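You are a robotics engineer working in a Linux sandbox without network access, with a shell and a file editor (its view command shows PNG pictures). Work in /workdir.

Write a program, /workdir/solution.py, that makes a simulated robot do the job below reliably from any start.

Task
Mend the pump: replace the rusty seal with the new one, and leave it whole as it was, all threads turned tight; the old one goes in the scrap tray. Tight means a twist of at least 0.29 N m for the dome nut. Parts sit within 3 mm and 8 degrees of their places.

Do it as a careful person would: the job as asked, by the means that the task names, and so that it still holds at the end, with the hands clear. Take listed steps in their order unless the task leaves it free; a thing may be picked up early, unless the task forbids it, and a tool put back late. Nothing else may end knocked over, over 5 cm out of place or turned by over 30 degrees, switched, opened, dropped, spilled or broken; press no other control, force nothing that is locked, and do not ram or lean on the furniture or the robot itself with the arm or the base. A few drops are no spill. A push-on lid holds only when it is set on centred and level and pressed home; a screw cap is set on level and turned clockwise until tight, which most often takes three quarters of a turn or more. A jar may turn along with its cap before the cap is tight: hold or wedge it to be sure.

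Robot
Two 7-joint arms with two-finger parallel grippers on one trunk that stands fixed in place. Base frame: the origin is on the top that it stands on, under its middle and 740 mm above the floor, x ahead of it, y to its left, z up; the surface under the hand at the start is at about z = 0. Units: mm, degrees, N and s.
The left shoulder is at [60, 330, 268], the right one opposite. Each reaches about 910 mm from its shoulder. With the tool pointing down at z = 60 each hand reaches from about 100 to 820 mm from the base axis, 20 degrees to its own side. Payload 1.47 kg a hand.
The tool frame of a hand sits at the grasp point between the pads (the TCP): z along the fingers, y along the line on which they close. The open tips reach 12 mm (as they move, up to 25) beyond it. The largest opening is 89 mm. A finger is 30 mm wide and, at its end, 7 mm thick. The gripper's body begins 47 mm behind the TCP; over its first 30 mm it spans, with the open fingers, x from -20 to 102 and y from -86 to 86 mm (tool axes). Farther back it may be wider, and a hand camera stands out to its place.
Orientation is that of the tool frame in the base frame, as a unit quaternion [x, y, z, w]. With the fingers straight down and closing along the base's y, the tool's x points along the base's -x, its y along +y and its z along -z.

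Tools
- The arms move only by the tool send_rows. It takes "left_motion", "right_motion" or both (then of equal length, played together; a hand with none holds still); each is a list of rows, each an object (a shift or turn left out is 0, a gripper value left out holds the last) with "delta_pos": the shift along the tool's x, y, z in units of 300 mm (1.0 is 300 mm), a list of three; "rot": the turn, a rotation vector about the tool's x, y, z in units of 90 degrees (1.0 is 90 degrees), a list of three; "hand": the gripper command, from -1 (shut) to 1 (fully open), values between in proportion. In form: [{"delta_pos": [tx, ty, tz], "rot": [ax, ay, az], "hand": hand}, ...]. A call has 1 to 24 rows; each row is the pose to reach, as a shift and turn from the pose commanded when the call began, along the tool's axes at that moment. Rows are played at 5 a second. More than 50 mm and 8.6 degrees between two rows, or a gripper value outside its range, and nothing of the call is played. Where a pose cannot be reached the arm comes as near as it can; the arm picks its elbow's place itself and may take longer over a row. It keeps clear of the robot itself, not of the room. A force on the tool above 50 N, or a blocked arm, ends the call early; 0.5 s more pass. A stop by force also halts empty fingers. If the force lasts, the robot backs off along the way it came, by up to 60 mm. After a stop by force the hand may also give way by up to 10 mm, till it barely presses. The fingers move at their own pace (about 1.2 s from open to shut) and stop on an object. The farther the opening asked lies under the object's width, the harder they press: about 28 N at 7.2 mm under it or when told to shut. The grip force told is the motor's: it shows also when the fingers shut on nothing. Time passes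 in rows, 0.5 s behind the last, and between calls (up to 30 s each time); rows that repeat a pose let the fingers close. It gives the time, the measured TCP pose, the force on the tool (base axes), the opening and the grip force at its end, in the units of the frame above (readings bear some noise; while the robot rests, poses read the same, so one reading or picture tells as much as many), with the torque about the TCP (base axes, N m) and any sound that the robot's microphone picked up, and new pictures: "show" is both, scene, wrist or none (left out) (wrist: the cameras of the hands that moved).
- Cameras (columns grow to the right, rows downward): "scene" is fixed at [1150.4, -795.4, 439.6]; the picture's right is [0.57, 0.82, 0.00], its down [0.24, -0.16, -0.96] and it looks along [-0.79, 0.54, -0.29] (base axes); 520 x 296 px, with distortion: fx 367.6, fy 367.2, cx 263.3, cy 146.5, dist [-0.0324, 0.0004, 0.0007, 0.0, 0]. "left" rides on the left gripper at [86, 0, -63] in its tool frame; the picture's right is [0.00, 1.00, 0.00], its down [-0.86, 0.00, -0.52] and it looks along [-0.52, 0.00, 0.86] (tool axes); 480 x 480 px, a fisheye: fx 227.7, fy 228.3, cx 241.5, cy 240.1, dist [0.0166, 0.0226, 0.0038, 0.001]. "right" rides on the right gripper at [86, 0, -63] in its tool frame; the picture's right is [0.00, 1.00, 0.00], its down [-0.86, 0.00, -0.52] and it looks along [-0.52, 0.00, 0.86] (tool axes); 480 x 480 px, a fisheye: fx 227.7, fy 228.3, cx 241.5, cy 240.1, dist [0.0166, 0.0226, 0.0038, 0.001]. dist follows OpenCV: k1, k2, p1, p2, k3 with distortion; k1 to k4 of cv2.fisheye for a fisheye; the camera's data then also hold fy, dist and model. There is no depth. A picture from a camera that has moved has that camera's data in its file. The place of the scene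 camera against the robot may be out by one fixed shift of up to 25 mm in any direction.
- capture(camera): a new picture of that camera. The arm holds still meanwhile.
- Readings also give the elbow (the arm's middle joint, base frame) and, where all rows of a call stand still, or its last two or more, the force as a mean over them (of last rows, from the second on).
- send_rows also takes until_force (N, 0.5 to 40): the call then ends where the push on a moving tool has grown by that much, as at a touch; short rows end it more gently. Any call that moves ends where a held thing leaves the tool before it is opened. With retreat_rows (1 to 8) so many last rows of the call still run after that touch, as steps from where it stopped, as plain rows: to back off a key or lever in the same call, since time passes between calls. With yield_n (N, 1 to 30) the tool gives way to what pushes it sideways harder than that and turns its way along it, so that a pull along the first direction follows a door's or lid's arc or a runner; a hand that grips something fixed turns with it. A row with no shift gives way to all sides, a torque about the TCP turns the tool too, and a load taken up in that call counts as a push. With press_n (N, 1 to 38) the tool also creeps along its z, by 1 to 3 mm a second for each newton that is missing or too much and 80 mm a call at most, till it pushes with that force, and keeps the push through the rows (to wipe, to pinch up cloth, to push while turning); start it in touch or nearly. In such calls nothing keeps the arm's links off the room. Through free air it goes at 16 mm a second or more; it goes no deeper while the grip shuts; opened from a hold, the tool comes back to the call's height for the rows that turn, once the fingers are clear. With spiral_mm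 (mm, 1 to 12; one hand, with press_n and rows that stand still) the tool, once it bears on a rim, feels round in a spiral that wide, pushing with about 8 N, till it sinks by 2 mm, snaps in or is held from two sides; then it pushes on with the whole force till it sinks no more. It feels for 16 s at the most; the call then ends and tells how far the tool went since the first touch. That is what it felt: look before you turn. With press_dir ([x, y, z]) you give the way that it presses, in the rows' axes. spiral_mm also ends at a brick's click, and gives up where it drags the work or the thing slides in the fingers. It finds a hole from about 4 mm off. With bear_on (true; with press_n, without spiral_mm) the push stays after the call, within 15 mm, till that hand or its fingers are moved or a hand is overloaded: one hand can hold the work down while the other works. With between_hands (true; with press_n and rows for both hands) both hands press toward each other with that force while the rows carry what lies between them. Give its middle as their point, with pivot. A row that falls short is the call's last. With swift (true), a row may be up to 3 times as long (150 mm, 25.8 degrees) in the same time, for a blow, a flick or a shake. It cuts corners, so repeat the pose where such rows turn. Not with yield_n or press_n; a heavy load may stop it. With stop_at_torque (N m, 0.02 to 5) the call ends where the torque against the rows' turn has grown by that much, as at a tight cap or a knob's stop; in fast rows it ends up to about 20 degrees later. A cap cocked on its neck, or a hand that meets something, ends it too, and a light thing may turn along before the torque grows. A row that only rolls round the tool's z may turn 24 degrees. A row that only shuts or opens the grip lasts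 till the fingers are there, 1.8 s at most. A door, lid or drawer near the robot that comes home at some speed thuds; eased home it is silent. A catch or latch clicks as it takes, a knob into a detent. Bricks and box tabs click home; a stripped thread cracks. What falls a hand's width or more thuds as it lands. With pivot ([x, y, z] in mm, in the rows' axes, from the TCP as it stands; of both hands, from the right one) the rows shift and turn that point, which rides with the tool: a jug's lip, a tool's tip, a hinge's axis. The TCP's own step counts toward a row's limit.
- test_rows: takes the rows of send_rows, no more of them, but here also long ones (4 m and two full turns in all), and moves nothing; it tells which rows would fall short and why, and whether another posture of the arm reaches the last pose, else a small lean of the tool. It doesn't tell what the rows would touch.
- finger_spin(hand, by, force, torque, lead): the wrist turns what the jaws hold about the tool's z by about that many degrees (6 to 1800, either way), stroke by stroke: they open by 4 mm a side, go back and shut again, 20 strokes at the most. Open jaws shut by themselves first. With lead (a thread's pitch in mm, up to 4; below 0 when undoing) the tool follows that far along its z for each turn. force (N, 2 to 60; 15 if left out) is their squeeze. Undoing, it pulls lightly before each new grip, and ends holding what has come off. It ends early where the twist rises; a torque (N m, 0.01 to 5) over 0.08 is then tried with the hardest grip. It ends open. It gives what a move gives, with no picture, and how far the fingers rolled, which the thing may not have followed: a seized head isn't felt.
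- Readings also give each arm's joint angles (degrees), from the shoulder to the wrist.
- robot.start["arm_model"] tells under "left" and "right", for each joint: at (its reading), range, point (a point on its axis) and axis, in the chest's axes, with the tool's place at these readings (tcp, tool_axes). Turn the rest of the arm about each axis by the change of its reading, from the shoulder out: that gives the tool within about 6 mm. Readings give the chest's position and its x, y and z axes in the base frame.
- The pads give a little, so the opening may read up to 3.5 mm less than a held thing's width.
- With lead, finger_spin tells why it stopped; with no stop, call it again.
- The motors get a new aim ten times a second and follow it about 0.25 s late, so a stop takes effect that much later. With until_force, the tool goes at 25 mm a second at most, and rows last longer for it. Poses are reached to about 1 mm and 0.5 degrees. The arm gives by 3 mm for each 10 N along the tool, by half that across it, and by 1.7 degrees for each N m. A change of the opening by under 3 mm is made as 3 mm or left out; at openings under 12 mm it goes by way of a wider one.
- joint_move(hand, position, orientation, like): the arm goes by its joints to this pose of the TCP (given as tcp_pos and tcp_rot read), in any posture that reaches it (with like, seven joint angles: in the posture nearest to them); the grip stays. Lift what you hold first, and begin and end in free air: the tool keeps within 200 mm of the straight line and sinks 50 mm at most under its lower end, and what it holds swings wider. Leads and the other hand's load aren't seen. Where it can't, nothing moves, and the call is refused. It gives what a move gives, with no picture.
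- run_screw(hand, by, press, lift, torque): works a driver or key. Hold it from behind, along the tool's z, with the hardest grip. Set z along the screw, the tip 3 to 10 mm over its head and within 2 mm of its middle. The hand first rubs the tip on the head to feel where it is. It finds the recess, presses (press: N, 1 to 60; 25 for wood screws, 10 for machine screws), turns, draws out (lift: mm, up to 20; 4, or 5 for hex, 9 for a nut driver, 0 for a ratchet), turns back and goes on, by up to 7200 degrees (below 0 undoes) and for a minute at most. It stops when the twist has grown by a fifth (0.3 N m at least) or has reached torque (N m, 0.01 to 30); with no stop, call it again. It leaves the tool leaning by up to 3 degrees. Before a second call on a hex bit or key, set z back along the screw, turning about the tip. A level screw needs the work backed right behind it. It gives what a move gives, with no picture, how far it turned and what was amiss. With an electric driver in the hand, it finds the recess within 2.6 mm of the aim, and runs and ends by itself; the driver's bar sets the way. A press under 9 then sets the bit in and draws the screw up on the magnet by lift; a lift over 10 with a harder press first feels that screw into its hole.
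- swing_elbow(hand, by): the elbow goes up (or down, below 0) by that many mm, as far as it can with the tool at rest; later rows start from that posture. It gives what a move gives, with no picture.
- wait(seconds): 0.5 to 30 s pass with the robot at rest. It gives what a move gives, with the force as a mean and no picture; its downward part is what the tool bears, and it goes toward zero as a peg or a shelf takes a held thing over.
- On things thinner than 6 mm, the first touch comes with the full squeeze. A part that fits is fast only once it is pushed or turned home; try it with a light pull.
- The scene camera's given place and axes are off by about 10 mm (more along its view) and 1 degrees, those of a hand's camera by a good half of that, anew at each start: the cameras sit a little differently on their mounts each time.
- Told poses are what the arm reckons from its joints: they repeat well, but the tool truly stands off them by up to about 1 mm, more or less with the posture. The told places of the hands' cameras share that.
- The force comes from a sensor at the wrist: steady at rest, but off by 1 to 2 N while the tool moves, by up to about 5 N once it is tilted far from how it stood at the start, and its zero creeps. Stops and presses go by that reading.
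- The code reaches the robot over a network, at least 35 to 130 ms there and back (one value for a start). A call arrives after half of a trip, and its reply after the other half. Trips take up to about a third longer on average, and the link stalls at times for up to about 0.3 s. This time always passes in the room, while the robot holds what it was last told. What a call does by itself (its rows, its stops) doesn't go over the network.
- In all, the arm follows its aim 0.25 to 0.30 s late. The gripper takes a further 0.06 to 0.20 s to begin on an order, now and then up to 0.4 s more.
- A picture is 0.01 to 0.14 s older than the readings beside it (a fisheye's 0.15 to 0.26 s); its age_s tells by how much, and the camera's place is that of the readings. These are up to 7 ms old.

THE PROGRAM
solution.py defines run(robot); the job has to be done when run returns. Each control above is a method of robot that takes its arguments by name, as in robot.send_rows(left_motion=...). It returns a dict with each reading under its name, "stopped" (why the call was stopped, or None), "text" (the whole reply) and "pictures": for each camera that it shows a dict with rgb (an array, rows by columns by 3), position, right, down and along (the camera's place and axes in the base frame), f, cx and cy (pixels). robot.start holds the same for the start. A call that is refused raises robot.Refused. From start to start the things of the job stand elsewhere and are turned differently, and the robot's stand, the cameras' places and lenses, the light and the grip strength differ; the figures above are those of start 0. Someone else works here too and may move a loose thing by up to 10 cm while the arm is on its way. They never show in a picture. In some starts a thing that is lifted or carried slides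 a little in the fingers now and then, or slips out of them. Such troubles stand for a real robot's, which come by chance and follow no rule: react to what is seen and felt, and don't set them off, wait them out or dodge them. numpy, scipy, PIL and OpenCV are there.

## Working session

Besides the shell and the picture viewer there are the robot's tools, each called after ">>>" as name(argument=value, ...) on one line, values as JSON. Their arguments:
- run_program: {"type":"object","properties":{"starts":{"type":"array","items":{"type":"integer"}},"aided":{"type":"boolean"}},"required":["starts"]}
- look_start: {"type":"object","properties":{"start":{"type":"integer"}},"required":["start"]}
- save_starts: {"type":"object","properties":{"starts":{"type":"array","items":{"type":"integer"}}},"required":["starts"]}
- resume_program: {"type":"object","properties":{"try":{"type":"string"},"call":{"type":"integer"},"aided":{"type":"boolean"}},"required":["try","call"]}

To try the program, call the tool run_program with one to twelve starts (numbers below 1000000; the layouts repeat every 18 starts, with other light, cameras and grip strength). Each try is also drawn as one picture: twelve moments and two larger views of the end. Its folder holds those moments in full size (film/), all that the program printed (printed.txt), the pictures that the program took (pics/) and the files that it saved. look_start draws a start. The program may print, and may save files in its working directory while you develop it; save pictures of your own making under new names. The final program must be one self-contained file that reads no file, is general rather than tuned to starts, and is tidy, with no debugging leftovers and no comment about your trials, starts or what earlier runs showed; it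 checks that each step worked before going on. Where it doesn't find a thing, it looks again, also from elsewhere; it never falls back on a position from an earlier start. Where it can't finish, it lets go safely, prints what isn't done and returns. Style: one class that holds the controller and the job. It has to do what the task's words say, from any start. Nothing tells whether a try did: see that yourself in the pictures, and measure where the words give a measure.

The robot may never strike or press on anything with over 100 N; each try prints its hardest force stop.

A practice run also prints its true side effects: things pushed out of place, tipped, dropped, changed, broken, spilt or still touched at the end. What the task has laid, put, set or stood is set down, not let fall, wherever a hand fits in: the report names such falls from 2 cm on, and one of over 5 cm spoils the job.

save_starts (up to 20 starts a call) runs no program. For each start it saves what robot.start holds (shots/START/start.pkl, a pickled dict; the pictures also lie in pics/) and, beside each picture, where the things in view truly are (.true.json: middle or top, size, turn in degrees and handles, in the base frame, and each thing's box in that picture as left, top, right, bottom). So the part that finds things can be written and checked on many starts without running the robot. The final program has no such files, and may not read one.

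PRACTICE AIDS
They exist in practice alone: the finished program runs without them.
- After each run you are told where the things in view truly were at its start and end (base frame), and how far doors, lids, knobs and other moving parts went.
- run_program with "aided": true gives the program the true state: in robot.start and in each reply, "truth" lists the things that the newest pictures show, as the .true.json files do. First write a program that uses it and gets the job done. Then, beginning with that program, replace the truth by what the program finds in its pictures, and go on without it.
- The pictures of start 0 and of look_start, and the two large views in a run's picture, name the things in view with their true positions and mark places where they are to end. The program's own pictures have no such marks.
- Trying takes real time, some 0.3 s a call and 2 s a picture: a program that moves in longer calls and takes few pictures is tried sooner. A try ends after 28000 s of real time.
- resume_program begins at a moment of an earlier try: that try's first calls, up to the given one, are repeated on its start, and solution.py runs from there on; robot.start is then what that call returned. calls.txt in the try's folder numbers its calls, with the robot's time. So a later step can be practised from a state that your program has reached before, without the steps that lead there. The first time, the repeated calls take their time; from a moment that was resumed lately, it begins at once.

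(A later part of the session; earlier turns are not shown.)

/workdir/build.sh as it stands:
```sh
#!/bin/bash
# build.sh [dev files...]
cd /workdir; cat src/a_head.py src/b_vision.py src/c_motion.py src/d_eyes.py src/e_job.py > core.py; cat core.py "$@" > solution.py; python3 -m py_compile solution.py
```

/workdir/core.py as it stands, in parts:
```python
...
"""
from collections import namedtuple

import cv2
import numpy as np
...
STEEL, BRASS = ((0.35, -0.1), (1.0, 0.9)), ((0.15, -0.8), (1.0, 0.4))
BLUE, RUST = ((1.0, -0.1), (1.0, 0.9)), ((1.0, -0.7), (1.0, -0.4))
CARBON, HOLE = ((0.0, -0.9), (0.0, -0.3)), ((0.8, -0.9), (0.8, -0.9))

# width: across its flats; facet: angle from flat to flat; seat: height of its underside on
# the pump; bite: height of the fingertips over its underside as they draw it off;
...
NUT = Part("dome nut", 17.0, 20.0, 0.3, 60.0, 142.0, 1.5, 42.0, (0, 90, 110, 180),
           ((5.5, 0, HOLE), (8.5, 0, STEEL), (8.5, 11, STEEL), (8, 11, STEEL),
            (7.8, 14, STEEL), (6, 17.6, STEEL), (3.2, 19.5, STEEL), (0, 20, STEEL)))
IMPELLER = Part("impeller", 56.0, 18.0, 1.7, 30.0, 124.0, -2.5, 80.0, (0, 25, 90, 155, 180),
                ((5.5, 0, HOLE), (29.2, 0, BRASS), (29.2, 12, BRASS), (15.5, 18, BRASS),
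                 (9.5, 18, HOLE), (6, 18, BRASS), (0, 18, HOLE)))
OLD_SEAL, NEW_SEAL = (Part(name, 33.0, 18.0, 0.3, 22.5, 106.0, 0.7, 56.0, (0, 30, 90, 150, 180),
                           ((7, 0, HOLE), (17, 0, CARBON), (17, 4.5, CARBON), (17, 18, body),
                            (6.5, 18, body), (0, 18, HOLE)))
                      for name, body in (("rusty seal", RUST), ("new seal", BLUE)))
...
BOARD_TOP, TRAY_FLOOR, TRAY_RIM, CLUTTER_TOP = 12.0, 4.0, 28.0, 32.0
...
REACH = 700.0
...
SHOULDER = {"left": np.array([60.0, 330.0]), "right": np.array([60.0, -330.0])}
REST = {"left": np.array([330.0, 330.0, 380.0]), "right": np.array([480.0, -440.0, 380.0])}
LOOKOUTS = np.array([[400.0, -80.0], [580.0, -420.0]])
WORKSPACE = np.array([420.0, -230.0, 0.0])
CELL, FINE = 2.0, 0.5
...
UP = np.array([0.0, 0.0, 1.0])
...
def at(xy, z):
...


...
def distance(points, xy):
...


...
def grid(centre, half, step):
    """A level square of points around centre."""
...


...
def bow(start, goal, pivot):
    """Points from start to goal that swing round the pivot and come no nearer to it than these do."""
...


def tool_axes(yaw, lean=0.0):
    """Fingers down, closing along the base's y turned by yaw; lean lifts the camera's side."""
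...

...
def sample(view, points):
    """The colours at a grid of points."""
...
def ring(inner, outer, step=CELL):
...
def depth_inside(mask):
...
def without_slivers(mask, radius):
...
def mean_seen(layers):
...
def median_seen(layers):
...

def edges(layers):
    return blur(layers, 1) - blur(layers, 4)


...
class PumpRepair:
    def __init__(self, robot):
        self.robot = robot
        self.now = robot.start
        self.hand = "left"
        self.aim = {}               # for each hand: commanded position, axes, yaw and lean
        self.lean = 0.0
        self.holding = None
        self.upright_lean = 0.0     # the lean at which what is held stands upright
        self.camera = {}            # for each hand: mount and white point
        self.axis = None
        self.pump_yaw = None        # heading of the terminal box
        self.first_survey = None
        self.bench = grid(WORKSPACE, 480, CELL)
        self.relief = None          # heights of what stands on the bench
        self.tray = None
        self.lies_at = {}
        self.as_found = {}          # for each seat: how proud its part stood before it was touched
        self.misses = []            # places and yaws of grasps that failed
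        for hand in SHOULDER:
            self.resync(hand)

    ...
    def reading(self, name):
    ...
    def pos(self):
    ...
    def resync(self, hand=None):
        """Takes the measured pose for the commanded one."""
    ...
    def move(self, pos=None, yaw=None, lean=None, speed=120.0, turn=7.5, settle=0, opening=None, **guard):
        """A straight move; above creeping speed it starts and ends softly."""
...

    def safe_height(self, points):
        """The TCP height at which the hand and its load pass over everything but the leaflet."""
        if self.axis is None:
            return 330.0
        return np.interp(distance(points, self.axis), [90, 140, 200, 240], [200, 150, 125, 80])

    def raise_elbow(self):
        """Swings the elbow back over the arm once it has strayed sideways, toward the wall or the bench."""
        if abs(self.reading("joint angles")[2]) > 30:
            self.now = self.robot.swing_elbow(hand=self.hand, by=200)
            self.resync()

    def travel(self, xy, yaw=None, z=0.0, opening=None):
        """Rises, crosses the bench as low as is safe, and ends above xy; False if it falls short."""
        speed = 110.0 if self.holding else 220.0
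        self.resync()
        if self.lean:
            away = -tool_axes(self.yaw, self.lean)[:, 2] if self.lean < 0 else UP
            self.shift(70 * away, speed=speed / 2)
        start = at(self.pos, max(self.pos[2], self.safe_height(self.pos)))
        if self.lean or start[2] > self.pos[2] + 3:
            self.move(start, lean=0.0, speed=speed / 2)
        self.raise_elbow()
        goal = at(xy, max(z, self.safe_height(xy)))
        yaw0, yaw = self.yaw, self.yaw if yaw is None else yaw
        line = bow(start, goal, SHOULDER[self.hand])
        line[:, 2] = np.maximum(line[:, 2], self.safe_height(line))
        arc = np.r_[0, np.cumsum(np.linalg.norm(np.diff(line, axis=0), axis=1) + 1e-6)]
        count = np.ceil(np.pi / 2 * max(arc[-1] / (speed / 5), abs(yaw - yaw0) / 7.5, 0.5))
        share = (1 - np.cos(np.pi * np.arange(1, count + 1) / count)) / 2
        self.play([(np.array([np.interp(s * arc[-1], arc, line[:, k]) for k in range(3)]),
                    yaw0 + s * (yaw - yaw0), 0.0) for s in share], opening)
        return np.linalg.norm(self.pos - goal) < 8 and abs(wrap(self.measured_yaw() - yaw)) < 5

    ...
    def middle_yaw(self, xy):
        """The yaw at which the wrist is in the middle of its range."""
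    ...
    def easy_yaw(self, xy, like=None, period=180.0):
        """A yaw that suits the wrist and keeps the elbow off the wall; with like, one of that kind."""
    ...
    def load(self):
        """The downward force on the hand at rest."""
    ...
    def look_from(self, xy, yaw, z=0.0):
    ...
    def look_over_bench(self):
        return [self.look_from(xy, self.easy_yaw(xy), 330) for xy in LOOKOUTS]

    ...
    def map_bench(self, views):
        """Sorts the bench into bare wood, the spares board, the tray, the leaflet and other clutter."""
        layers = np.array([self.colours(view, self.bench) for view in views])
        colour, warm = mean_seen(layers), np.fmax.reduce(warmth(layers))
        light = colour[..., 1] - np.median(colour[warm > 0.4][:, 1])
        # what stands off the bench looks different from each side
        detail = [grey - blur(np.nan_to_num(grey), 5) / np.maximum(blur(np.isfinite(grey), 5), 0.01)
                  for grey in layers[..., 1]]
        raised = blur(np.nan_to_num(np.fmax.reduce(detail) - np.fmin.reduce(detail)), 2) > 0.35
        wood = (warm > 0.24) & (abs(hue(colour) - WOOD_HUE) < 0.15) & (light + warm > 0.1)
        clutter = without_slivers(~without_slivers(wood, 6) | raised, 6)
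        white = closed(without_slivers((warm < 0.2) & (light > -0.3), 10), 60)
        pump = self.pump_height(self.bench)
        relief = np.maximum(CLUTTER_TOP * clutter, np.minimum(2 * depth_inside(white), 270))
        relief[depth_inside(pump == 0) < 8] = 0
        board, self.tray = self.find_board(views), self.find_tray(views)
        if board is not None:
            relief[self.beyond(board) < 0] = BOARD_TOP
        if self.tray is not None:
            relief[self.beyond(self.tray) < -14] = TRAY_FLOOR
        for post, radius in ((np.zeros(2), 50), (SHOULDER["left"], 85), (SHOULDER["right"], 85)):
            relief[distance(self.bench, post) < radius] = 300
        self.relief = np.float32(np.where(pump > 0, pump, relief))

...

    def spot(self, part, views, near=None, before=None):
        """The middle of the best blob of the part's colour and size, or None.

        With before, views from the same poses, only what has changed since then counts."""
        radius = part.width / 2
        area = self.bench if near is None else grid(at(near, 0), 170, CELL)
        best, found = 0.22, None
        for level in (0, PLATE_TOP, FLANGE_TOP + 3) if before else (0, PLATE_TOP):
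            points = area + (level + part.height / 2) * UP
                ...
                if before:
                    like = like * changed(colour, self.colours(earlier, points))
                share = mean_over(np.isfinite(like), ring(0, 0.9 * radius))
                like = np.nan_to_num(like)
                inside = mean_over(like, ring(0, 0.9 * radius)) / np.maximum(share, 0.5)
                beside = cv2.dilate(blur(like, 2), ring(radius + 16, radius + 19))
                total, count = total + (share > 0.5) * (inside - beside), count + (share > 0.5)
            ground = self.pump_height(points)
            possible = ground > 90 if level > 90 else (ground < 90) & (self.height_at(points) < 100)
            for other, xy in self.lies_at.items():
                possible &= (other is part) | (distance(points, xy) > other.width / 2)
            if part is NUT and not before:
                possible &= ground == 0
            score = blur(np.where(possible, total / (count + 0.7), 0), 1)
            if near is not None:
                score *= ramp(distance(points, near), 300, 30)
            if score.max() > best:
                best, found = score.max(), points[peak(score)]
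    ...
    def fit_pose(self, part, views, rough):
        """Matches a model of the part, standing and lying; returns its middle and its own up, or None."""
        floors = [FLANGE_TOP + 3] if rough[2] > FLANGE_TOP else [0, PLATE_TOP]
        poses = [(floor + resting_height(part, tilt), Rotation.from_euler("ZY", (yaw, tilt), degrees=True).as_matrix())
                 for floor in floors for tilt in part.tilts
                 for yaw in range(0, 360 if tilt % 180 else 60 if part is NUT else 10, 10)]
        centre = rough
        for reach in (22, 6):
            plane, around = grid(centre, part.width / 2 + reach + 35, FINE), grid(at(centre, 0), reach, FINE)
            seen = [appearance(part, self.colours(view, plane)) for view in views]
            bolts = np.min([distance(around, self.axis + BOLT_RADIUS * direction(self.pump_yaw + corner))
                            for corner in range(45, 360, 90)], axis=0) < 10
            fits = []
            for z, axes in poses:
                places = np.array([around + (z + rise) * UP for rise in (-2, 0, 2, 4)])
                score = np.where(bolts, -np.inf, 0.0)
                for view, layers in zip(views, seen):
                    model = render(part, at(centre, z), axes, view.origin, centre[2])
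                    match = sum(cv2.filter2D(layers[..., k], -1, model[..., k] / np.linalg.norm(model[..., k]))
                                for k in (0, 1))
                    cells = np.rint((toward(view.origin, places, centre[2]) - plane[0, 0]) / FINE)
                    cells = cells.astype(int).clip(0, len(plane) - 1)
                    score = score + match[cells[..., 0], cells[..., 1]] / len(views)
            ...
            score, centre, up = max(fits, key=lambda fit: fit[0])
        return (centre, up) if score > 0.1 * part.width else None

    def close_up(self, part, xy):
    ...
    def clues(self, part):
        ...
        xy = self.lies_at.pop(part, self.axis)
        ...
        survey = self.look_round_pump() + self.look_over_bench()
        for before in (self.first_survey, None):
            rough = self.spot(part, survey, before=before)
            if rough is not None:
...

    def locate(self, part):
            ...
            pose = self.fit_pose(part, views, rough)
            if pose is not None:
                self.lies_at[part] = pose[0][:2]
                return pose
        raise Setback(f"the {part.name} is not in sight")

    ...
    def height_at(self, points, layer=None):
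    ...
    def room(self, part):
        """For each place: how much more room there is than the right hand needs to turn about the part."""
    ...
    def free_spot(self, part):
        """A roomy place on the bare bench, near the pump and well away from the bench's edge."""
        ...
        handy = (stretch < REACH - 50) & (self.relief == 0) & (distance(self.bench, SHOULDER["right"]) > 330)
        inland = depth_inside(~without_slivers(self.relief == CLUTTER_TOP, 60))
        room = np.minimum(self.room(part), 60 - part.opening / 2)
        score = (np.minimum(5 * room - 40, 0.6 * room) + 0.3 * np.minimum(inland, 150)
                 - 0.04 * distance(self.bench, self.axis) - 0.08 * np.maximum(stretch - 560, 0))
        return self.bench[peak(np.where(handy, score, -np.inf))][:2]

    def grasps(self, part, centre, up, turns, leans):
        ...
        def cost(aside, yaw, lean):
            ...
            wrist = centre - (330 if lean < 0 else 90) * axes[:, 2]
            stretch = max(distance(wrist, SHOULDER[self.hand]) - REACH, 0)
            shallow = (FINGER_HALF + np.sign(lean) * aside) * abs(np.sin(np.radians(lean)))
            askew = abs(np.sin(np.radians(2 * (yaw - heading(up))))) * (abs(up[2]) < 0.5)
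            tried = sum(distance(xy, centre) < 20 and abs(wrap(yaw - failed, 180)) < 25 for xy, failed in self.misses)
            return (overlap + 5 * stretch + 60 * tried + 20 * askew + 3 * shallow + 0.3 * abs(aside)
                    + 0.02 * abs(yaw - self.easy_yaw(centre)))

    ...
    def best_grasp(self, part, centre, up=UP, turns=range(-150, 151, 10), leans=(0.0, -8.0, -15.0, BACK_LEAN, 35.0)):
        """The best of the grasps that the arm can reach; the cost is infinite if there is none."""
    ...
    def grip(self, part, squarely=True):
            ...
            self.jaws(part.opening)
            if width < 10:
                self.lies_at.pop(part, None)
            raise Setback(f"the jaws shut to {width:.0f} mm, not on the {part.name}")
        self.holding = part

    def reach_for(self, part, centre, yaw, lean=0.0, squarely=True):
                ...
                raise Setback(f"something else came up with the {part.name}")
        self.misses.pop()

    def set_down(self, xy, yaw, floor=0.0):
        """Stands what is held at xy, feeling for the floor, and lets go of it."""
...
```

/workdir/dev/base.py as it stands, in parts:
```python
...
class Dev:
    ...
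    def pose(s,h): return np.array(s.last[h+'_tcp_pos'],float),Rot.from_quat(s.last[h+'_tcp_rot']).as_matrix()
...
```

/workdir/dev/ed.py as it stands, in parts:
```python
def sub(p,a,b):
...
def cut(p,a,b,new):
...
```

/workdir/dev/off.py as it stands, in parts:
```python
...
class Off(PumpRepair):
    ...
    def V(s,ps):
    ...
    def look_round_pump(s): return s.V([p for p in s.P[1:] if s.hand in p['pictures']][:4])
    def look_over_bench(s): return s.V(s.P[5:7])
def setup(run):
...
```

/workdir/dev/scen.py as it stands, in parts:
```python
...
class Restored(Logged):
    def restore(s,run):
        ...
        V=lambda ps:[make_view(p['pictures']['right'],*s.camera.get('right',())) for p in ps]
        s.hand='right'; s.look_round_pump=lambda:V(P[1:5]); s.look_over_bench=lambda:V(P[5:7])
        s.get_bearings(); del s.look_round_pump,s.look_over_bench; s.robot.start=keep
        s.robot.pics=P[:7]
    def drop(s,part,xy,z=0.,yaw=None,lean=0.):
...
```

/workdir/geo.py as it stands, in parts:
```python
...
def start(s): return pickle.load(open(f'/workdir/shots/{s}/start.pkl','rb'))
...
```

View /workdir/tmp.png

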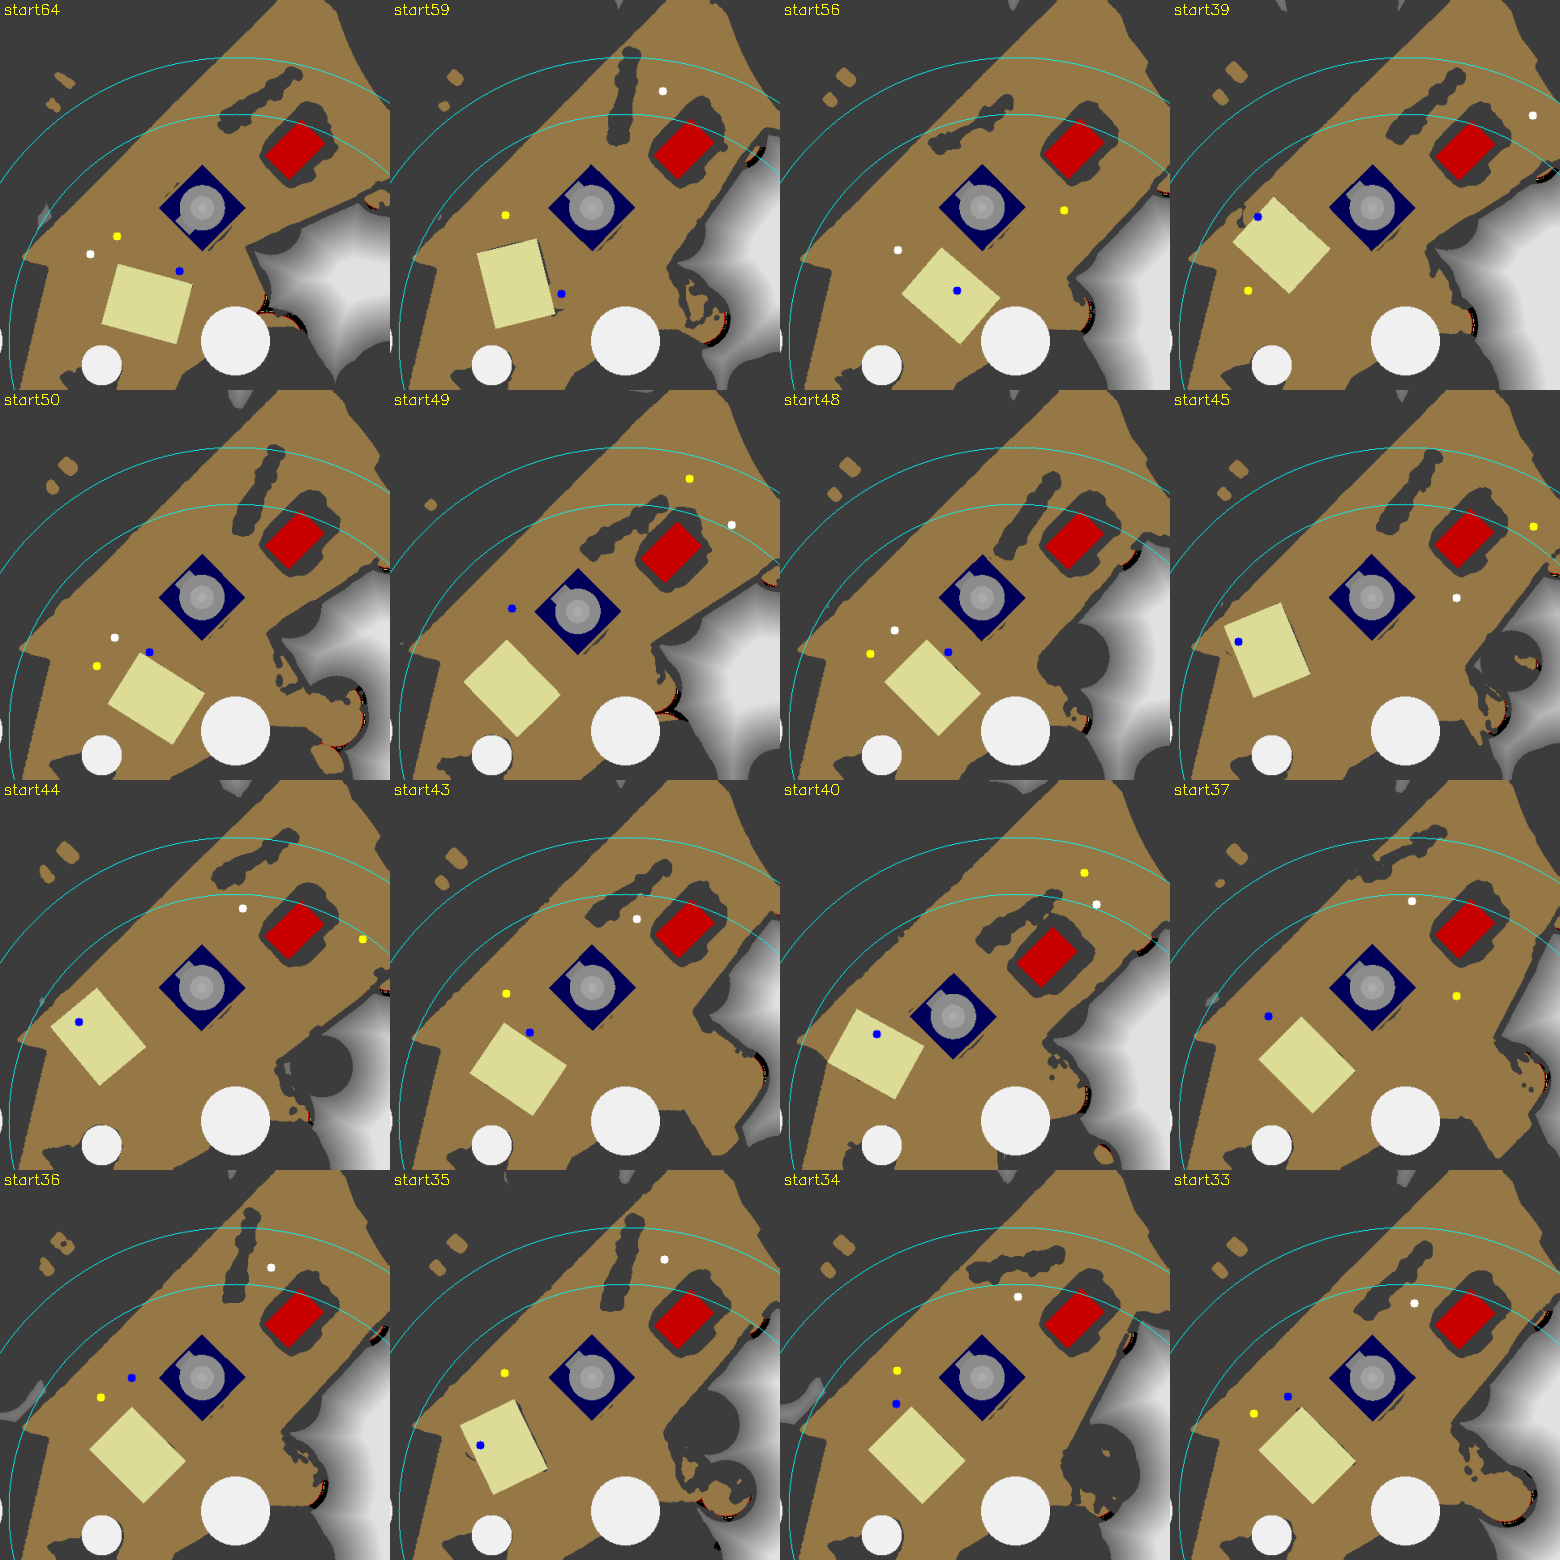

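View /workdir/runs/043_start56/film.png

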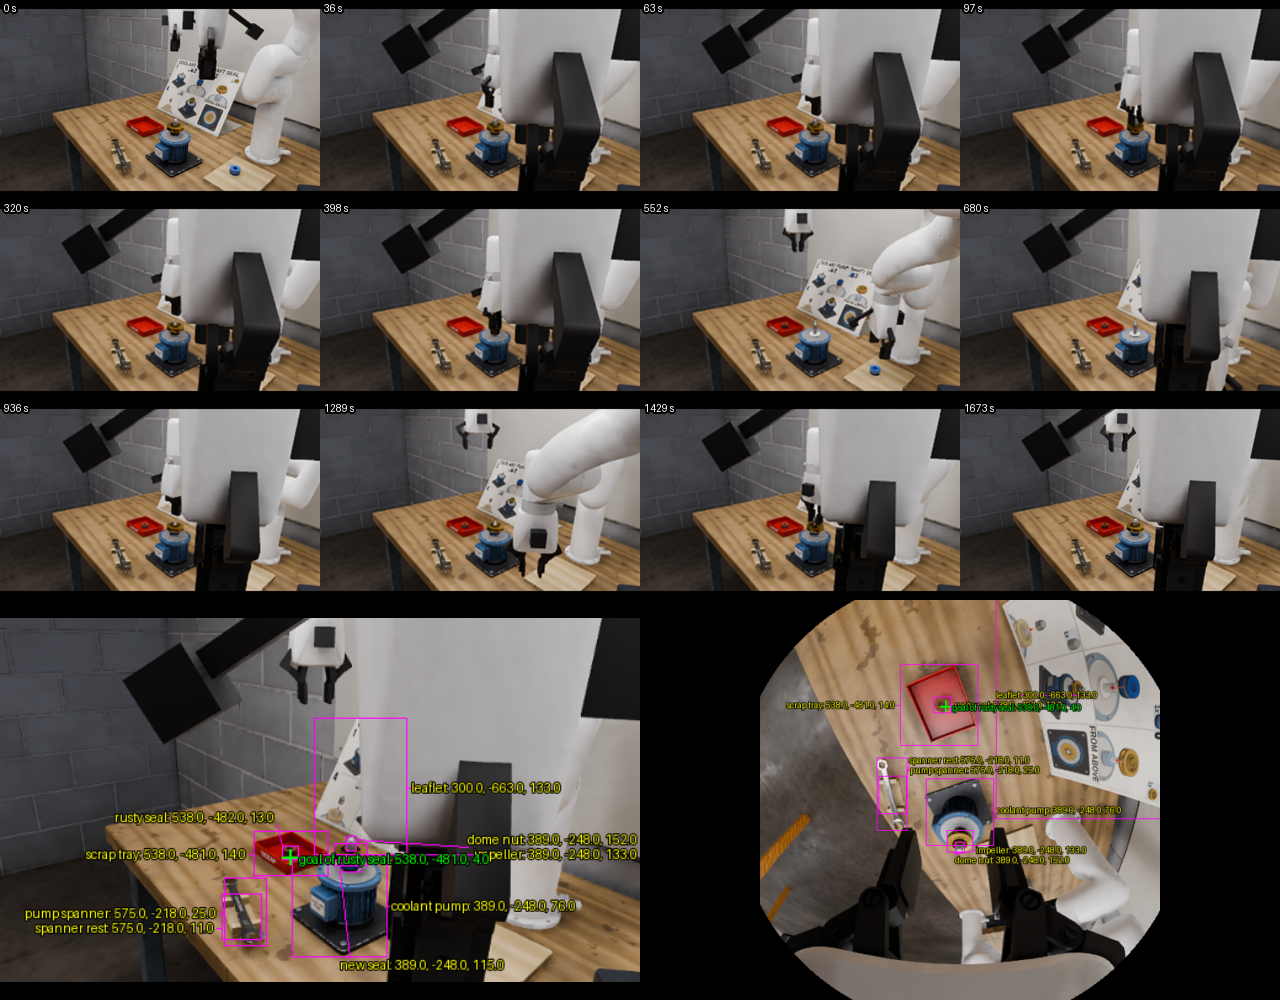

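```bash
cd /workdir && python - <<'E'
import json,glob,cv2,numpy as np
for f in sorted(glob.glob('runs/043_start56/pics/*.json'))[9:]:
    j=json.load(open(f)); 
    print(f.split('/')[-1][:-5],np.round(j['position']).astype(int).tolist(),end='; ')
E
echo; grep -v test_rows runs/043_start56/calls.txt | awk '{n++; if ($4!="send_rows") printf "%d(%s):%s:%s ", n,$1,$2,substr($4,1,4)}' | cut -c1-2500; ls runs/043_start56/film
```

```text
206_right [526, -532, 233]; 209_right [579, -510, 232]; 221_right [530, -537, 232]; 224_right [583, -516, 232]; 244_left [413, -163, 292]; 247_left [473, -269, 343]; 252_left [367, -330, 293]; 256_left [307, -224, 343]; 260_left [197, -270, 172]; 263_left [270, -173, 173]; 298_left [191, -270, 180]; 301_left [278, -184, 179]; 330_right [293, -33, 142]; 335_right [261, 85, 142]; 429_right [346, -526, 186]; 432_right [460, -485, 186]; 514_right [348, -99, 150]; 517_right [343, 23, 150]; 551_right [316, -204, 292]; 555_right [433, -174, 344]; 558_right [464, -291, 292]; 561_right [344, -321, 343]; 565_right [484, -101, 393]; 568_right [625, -493, 392]; 572_right [312, -3, 142]; 576_right [280, 114, 142]; 611_right [348, -98, 150]; 615_right [342, 23, 151]; 651_right [316, -202, 292]; 654_right [433, -174, 342]; 657_right [463, -292, 292]; 660_right [345, -322, 342]; 663_right [484, -100, 393]; 666_right [624, -494, 391]; 672_left [277, -316, 202]; 675_left [287, -194, 201]; 709_right [347, -99, 151]; 713_right [342, 24, 151]; 
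7(7):26.0:capt 10(10):31.7:capt 13(13):37.4:capt 14(14):38.5:swin 17(17):44.1:capt 18(18):45.8:swin 21(21):52.3:capt 24(24):57.2:capt 58(58):160.0:fing 63(63):227.4:fing 65(65):288.9:fing 67(68):291.6:swin 176(178):449.9:capt 179(181):454.5:capt 190(192):471.2:capt 193(195):475.7:capt 212(214):510.3:capt 215(217):516.0:capt 216(218):517.4:swin 219(221):523.0:capt 220(222):524.4:swin 223(225):530.1:capt 224(226):531.7:swin 227(229):538.3:capt 230(232):544.0:capt 260(264):612.4:capt 263(267):618.2:capt 289(295):675.0:capt 290(296):676.0:swin 293(299):681.6:capt 294(300):689.7:swin 384(390):812.5:capt 387(393):818.2:capt 466(472):940.0:capt 469(475):945.7:capt 502(508):1007.8:capt 503(509):1009.3:swin 506(512):1015.0:capt 509(515):1020.7:capt 512(518):1026.3:capt 513(519):1027.6:swin 516(522):1034.1:capt 519(525):1039.0:capt 522(528):1048.5:capt 523(529):1049.5:swin 526(532):1055.4:capt 527(534):1060.7:swin 544(552):1087.5:swin 558(566):1114.3:capt 559(567):1115.3:swin 562(570):1121.0:capt 563(571):1126.4:swin 597(605):1185.0:capt 600(608):1190.7:capt 603(611):1196.3:capt 606(614):1202.1:capt 609(617):1208.5:capt 612(620):1213.4:capt 617(625):1225.9:capt 620(628):1231.6:capt 636(646):1269.5:swin 647(657):1288.7:swin 651(661):1299.2:capt 652(662):1300.2:swin 655(665):1305.9:capt 656(666):1311.1:swin 707(717):1427.9:fing 712(722):1483.0:fing 714(724):1541.9:fing 
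00_0s.png
01_36s.png
02_63s.png
03_97s.png
04_320s.png
05_398s.png
06_552s.png
07_680s.png
08_936s.png
09_1289s.png
10_1429s.png
11_1673s.png
```

```bash
cd /workdir && cat dev/ed.py && cp -r src old/src_run043 && python - <<'E'
from dev.ed import *
# ---- head
sub('a_head','from collections import namedtuple\n','from collections import namedtuple\nfrom contextlib import suppress\n')
sub('a_head','CARBON, HOLE = ((0.0, -0.9), (0.0, -0.3)), ((0.8, -0.9), (0.8, -0.9))\n',
 'CARBON, HOLE = ((0.0, -0.9), (0.0, -0.3)), ((0.8, -0.9), (0.8, -0.9))\nEYE = ((0.3, -0.9), (0.3, -0.9))\n')
sub('a_head','''(0, 25, 90, 155, 180),
                ((5.5, 0, HOLE), (29.2, 0, BRASS), (29.2, 12, BRASS), (15.5, 18, BRASS),
                 (9.5, 18, HOLE), (6, 18, BRASS), (0, 18, HOLE)))''','''(0, 25, 90, 155, 180),
                ((5.5, 0, EYE), (29.2, 0, BRASS), (29.2, 14.3, BRASS), (15.5, 18, BRASS),
                 (9.5, 18, EYE), (6, 18, BRASS), (0, 18, EYE)))''')
sub('a_head','''LOOKOUTS = np.array([[400.0, -80.0], [580.0, -420.0]])
WORKSPACE = np.array([420.0, -230.0, 0.0])''','''LOOKOUTS = (((400.0, -80.0), 0.0), ((580.0, -420.0), 0.0), ((570.0, -520.0), 75.0))  # place, turn of the hand
WORKSPACE = np.array([420.0, -260.0, 0.0])''')
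# ---- motion
sub('c_motion','''        self.bench = grid(WORKSPACE, 480, CELL)
        self.relief = None          # heights of what stands on the bench
''','''        self.bench = grid(WORKSPACE, 510, CELL)
        self.relief = None          # heights of what stands on the bench
        self.headroom = None        # heights at which the hand clears the leaflet
''')
sub('c_motion','''        self.misses = []            # places and yaws of grasps that failed
''','''        self.misses = []            # places and yaws of grasps that failed
        self.doubts = []            # places where a part seemed to be and was not
''')
cut('c_motion','    def safe_height','    def travel','''    def safe_height(self, points):
        """The TCP height at which the hand and its load pass over everything."""
        if self.axis is None:
            return 330.0
        height = np.interp(distance(points, self.axis), [90, 140, 200, 240], [200, 150, 125, 80])
        return height if self.headroom is None else np.maximum(height, self.height_at(points, self.headroom))

    def mind_posture(self):
        """Swings the elbow back over the arm once it has strayed sideways, toward the wall or the bench.

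        An arm that has wound itself up further than that goes back to its first posture by its joints."""
        if abs(self.reading("joint angles")[2]) > 30:
            self.now = self.robot.swing_elbow(hand=self.hand, by=200)
            self.resync()
        if abs(self.reading("joint angles")[2]) > 75 and not self.holding:
            self.move(at(self.pos, max(self.pos[2], 330)))
            place = REST[self.hand]
            turn = Rotation.from_matrix(tool_axes(self.easy_yaw(place))).as_quat()
            with suppress(self.robot.Refused):
                self.now = self.robot.joint_move(hand=self.hand, position=place.tolist(), orientation=turn.tolist(),
                                                 like=list(self.robot.start[f"{self.hand}_joint angles"]))
            self.resync()

''')
sub('c_motion','''        start = at(self.pos, max(self.pos[2], self.safe_height(self.pos)))
        if self.lean or start[2] > self.pos[2] + 3:
            self.move(start, lean=0.0, speed=speed / 2)
        self.raise_elbow()
        goal = at(xy, max(z, self.safe_height(xy)))
        yaw0, yaw = self.yaw, self.yaw if yaw is None else yaw
        line = bow(start, goal, SHOULDER[self.hand])
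''','''        if self.lean or self.safe_height(self.pos) > self.pos[2] + 3:
            self.move(at(self.pos, max(self.pos[2], self.safe_height(self.pos))), lean=0.0, speed=speed / 2)
        self.mind_posture()
        goal = at(xy, max(z, self.safe_height(xy)))
        yaw0, yaw = self.yaw, self.yaw if yaw is None else yaw
        line = bow(self.aim[self.hand][0], goal, SHOULDER[self.hand])
''')
# ---- eyes
sub('d_eyes','''        return [self.look_from(xy, self.easy_yaw(xy), 330) for xy in LOOKOUTS]''',
'''        return [self.look_from(np.array(xy), self.easy_yaw(np.array(xy)) + turn, 330) for xy, turn in LOOKOUTS]''')
sub('d_eyes','''        relief = np.maximum(CLUTTER_TOP * clutter, np.minimum(2 * depth_inside(white), 270))
        relief[depth_inside(pump == 0) < 8] = 0
''','''        leaflet = np.minimum(2 * depth_inside(white), 270) * (pump == 0)
        self.headroom = np.maximum(cv2.dilate(leaflet, ring(0, 55)) + 30, cv2.dilate(leaflet, ring(0, 135)) - 30)
        relief = np.maximum(CLUTTER_TOP * clutter, leaflet)
        relief[depth_inside(pump == 0) < 8] = 0
''')
sub('d_eyes','''    def spot(self, part, views, near=None, before=None):''','''    def off_bench(self):
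        """Where the map shows more clutter in one piece than anything on the bench could make."""
        return without_slivers(self.relief == CLUTTER_TOP, 60)

    def ruled_out(self, points):
        return sum(distance(points, xy) < 20 for xy in self.doubts) + np.zeros(points.shape[:-1]) > 1

    def spot(self, part, views, near=None, before=None):''')
sub('d_eyes','''            possible = ground > 90 if level > 90 else (ground < 90) & (self.height_at(points) < 100)
''','''            possible = ground > 90 if level > 90 else (ground < 90) & (self.height_at(points) < 60)
            possible &= ~self.ruled_out(points)
            if near is None:
                possible &= (depth_inside(self.off_bench()) < 20) & (points[..., 0] > 50)
''')
sub('d_eyes','''        return (centre, up) if score > 0.1 * part.width else None
''','''        if part is IMPELLER and abs(up[2]) > 0.95:
            up = UP if shows_eye(views, centre) else -UP
        return (centre, up) if score > 0.1 * part.width else None
''')
sub('d_eyes','''        for before in (self.first_survey, None):
''','''        for before in [self.first_survey] * 3 + [None] * 2:
''')
sub('d_eyes','''            if pose is not None:
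                self.lies_at[part] = pose[0][:2]
                return pose
        raise Setback''','''            if pose is not None and not self.ruled_out(pose[0]):
                self.lies_at[part] = pose[0][:2]
                return pose
            self.doubts += [rough, rough]
        self.doubts.clear()
        raise Setback''')
sub('d_eyes','''        inland = depth_inside(~without_slivers(self.relief == CLUTTER_TOP, 60))
''','''        # an arm that leans its hand outward has to reach further, or its elbow goes to the wall
        cramp = np.maximum(330 + 210 * np.sin(np.radians(self.upright_lean)) - stretch, 0)
''')
sub('d_eyes','''0.3 * np.minimum(inland, 150)
                 - 0.04 * distance(self.bench, self.axis) - 0.08 * np.maximum(stretch - 560, 0))''',
'''0.3 * np.minimum(depth_inside(~self.off_bench()), 150)
                 - 0.04 * distance(self.bench, self.axis) - 0.08 * np.maximum(stretch - 560, 0) - 0.7 * cramp)''')
sub('d_eyes','''            stretch = max(distance(wrist, SHOULDER[self.hand]) - REACH, 0)
''','''            stretch = max(distance(wrist, SHOULDER[self.hand]) - REACH, 0)
            cramp = max(300 - distance(centre - 270 * axes[:, 2], SHOULDER[self.hand]), 0)
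''')
sub('d_eyes','''            return (overlap + 5 * stretch + 60 * tried + 20 * askew + 3 * shallow + 0.3 * abs(aside)
                    + 0.02 * abs(yaw - self.easy_yaw(centre)))''','''            return (overlap + 5 * stretch + cramp + 60 * tried + 20 * askew + 3 * shallow + 30 * max(shallow - 7, 0)
                    + 0.3 * abs(aside) + 0.02 * abs(yaw - self.easy_yaw(centre)))''')
sub('b_vision','''def edges(layers):''','''def shows_eye(views, centre):
    """Whether a level impeller has the dark ring round its hub uppermost."""
    face = grid(centre + 8 * UP, 25, 1.0)
    radius, light = distance(face, centre), mean_seen([sample(view, face)[..., 1] for view in views])
    return median_seen(light[abs(radius - 12.5) < 2]) < median_seen(light[abs(radius - 21.5) < 3.5]) - 0.35


def edges(layers):''')
# ---- job
sub('e_job','''            if width < 10:
                self.lies_at.pop(part, None)
''','''            if width < 10:
                self.doubts.append(self.lies_at.get(part, self.pos))
''')
sub('e_job','''        self.misses.pop()
''','''        self.misses.pop()
        self.doubts.clear()
''')
E
./build.sh dev/log.py; grep -n "raise_elbow" src/*; awk 'length>120' core.py
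```

```text
def sub(p,a,b):
    p='/workdir/src/'+p+'.py'; s=open(p).read(); assert s.count(a)==1,(p,s.count(a),a[:60]); open(p,'w').write(s.replace(a,b))
def cut(p,a,b,new):
    p='/workdir/src/'+p+'.py'; s=open(p).read(); i=s.index(a); j=s.index(b,i) if b else len(s); open(p,'w').write(s[:i]+new+s[j:])
```

```bash
cd /workdir && python - <<'E'
from dev.ed import *
sub('d_eyes','''        return sum(distance(points, xy) < 20 for xy in self.doubts) + np.zeros(points.shape[:-1]) > 1
''','''        """Where a part has been sought in vain too often."""
        places = np.reshape(self.doubts + [xy for xy, _ in self.misses], (-1, 2))
        return np.sum(np.linalg.norm(points[..., None, :2] - places, axis=-1) < 20, axis=-1) >= 4
''')
sub('d_eyes','''            self.doubts += [rough, rough]
        self.doubts.clear()
''','''            self.doubts += [rough[:2]] * 4
        self.doubts, self.misses = [], []
''')
sub('e_job','self.doubts.append(self.lies_at.get(part, self.pos))','self.doubts.append(self.lies_at.get(part, self.axis))')
sub('e_job','''        self.misses.pop()
        self.doubts.clear()
''','''        self.doubts, self.misses = [], []
''')
s=open('dev/off.py').read()
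s=s.replace("def look_over_bench(s): return s.V(s.P[5:7])","def look_over_bench(s): return s.V([p for p in s.P[5:8] if p['tag']=='get_bearings'])")
open('dev/off.py','w').write(s)
s=open('dev/scen.py').read()
s=s.replace("V(P[5:7])","V([p for p in P[5:8] if p['tag']=='get_bearings'])").replace("s.robot.pics=P[:7]","s.robot.pics=[P[0]]+[p for p in P[1:8] if p['tag']=='get_bearings']")
open('dev/scen.py','w').write(s)
E
./build.sh dev/log.py; rm -f dev/map_*.pkl; cat > dev/u5.py <<'E'
from dev.u4 import *
with Pool(2) as p: A=p.map(slim,RUNS,1)
for r,a in zip(RUNS,A):
    a.hand='right'; a.upright_lean=0.; out=[]
    seal=a.lies_at.get(NEW_SEAL)
    for part in(NUT,IMPELLER):
        xy=a.free_spot(part); a.lies_at[part]=xy; out.append((xy,a.height_at(xy,a.headroom)))
    a.upright_lean=62.; t=a.free_spot(IMPELLER); g=a.best_grasp(IMPELLER,at(t,9),UP,(-50,-40,-30,30,40,50),[62.])
    print(r,'seal',seal,a.height_at(seal,a.headroom),*[x for o in out for x in o],'tray',a.height_at(a.tray.middle,a.headroom),'axis',a.height_at(a.axis,a.headroom),'tip',t,'%.0f room %.0f turn %.0f cost %.0f'%(distance(t,SHOULDER['right']),a.height_at(t,a.room(IMPELLER)),g.yaw-a.middle_yaw(t),g.cost))
E
OMP_NUM_THREADS=1 timeout 570 python -m dev.u5
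```

```text
032_start19 seal [320.  10.] 30.0 [ 600. -346.] 30.0 [ 370. -454.] 30.0 tray 30.0 axis 30.0 tip [ 650. -402.] 594 room 12 turn 50 cost 18
032_start21 seal [368.  32.] 30.0 [190.  36.] 30.0 [ 600. -224.] 30.0 tray 30.0 axis 30.0 tip [ 600. -224.] 550 room 10 turn -50 cost 21
032_start24 seal [ 352. -118.] 30.0 [ 600. -344.] 30.0 [ 662. -400.] 30.0 tray 30.0 axis 30.0 tip [ 662. -400.] 606 room 20 turn 50 cost 25
032_start26 seal [304.  54.] 30.0 [ 586. -350.] 30.0 [ 374. -454.] 30.0 tray 30.0 axis 30.0 tip [ 506. -634.] 540 room 14 turn -30 cost 43
032_start27 seal [276.  80.] 30.0 [ 390. -456.] 30.0 [ 622. -642.] 30.0 tray 30.0 axis 30.0 tip [ 622. -642.] 643 room 18 turn -50 cost 41
032_start29 seal [ 372. -102.] 30.0 [ 686. -430.] 30.0 [340.   8.] 30.0 tray 30.0 axis 30.0 tip [ 644. -614.] 649 room 12 turn -30 cost 42
032_start30 seal [ 254. -166.] 30.0 [276.  -6.] 30.0 [328. -58.] 30.0 tray 30.0 axis 30.0 tip [ 604. -250.] 550 room 20 turn -50 cost 22
032_start33 seal [342. -40.] 30.0 [ 572. -352.] 30.0 [300.  44.] 30.0 tray 30.0 axis 30.0 tip [ 696. -456.] 648 room 8 turn -40 cost 30
032_start34 seal [324. -36.] 30.0 [ 588. -336.] 30.0 [406. -38.] 30.0 tray 30.0 axis 30.0 tip [ 646. -610.] 649 room 6 turn -30 cost 42
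032_start35 seal [222.  28.] 30.0 [ 680. -426.] 30.0 [400. -32.] 30.0 tray 30.0 axis 30.0 tip [ 596. -212.] 549 room 7 turn -40 cost 22
042_start36 seal [388. -74.] 30.0 [ 660. -418.] 30.0 [340.   2.] 30.0 tray 30.0 axis 30.0 tip [ 602. -232.] 551 room 16 turn -40 cost 16
042_start37 seal [318.   8.] 30.0 [ 602. -346.] 30.0 [ 368. -456.] 30.0 tray 30.0 axis 30.0 tip [ 652. -404.] 597 room 12 turn 50 cost 18
042_start38 seal [ 184. -186.] 30.0 [286. -40.] 30.0 [ 378. -450.] 30.0 tray 30.0 axis 30.0 tip [ 658. -402.] 602 room 20 turn 50 cost 26
042_start40 seal [274.  12.] 30.0 [ 594. -530.] 30.0 [ 672. -500.] 30.0 tray 30.0 axis 30.0 tip [ 672. -500.] 635 room 20 turn -50 cost 23
042_start41 seal [ 168. -170.] 30.0 [ 694. -432.] 30.0 [368. -36.] 30.0 tray 30.0 axis 30.0 tip [ 600. -224.] 550 room 12 turn -40 cost 20
042_start43 seal [278. -94.] 30.0 [ 558. -358.] 30.0 [374. -36.] 30.0 tray 30.0 axis 30.0 tip [ 648. -606.] 650 room 5 turn -40 cost 42
042_start44 seal [304.  56.] 30.0 [ 584. -348.] 30.0 [ 372. -454.] 30.0 tray 30.0 axis 30.0 tip [ 522. -646.] 560 room 15 turn -50 cost 30
042_start45 seal [280.  82.] 30.0 [ 388. -456.] 30.0 [ 610. -640.] 30.0 tray 30.0 axis 30.0 tip [ 610. -640.] 631 room 11 turn -30 cost 41
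042_start46 seal [ 228. -192.] 30.0 [322. -30.] 30.0 [258.  32.] 30.0 tray 30.0 axis 30.0 tip [ 542. -648.] 577 room 10 turn -40 cost 23
042_start48 seal [ 254. -164.] 30.0 [294. -18.] 30.0 [236.  42.] 30.0 tray 30.0 axis 30.0 tip [ 604. -246.] 550 room 21 turn -50 cost 21
042_start49 seal [362. -50.] 30.0 [ 682. -488.] 30.0 [ 552. -598.] 30.0 tray 30.0 axis 30.0 tip [ 552. -598.] 560 room 17 turn -50 cost 23
042_start50 seal [ 254. -118.] 30.0 [290. -32.] 30.0 [220.  12.] 30.0 tray 30.0 axis 30.0 tip [ 604. -256.] 549 room 21 turn -50 cost 16
044_start39 seal [366.  34.] 30.0 [190.  38.] 30.0 [ 600. -226.] 30.0 tray 30.0 axis 30.0 tip [ 600. -226.] 550 room 11 turn -40 cost 21
044_start56 seal [ 184. -186.] 30.0 [284. -40.] 30.0 [ 382. -450.] 30.0 tray 30.0 axis 30.0 tip [ 648. -394.] 591 room 18 turn 50 cost 18
044_start59 seal [ 176. -172.] 30.0 [ 676. -422.] 30.0 [370. -34.] 30.0 tray 30.0 axis 30.0 tip [ 600. -224.] 550 room 12 turn -40 cost 20
044_start64 seal [ 232. -192.] 30.0 [274.  28.] 30.0 [318. -38.] 30.0 tray 30.0 axis 30.0 tip [ 588. -220.] 539 room 14 turn -40 cost 16
```

```bash
cd /workdir && diff -r old/src_run043 src | grep -c '^[<>]' && python -c "import core; print('ok')" && OMP_NUM_THREADS=1 timeout 500 python -m dev.u4
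```

```text
93
ok
```

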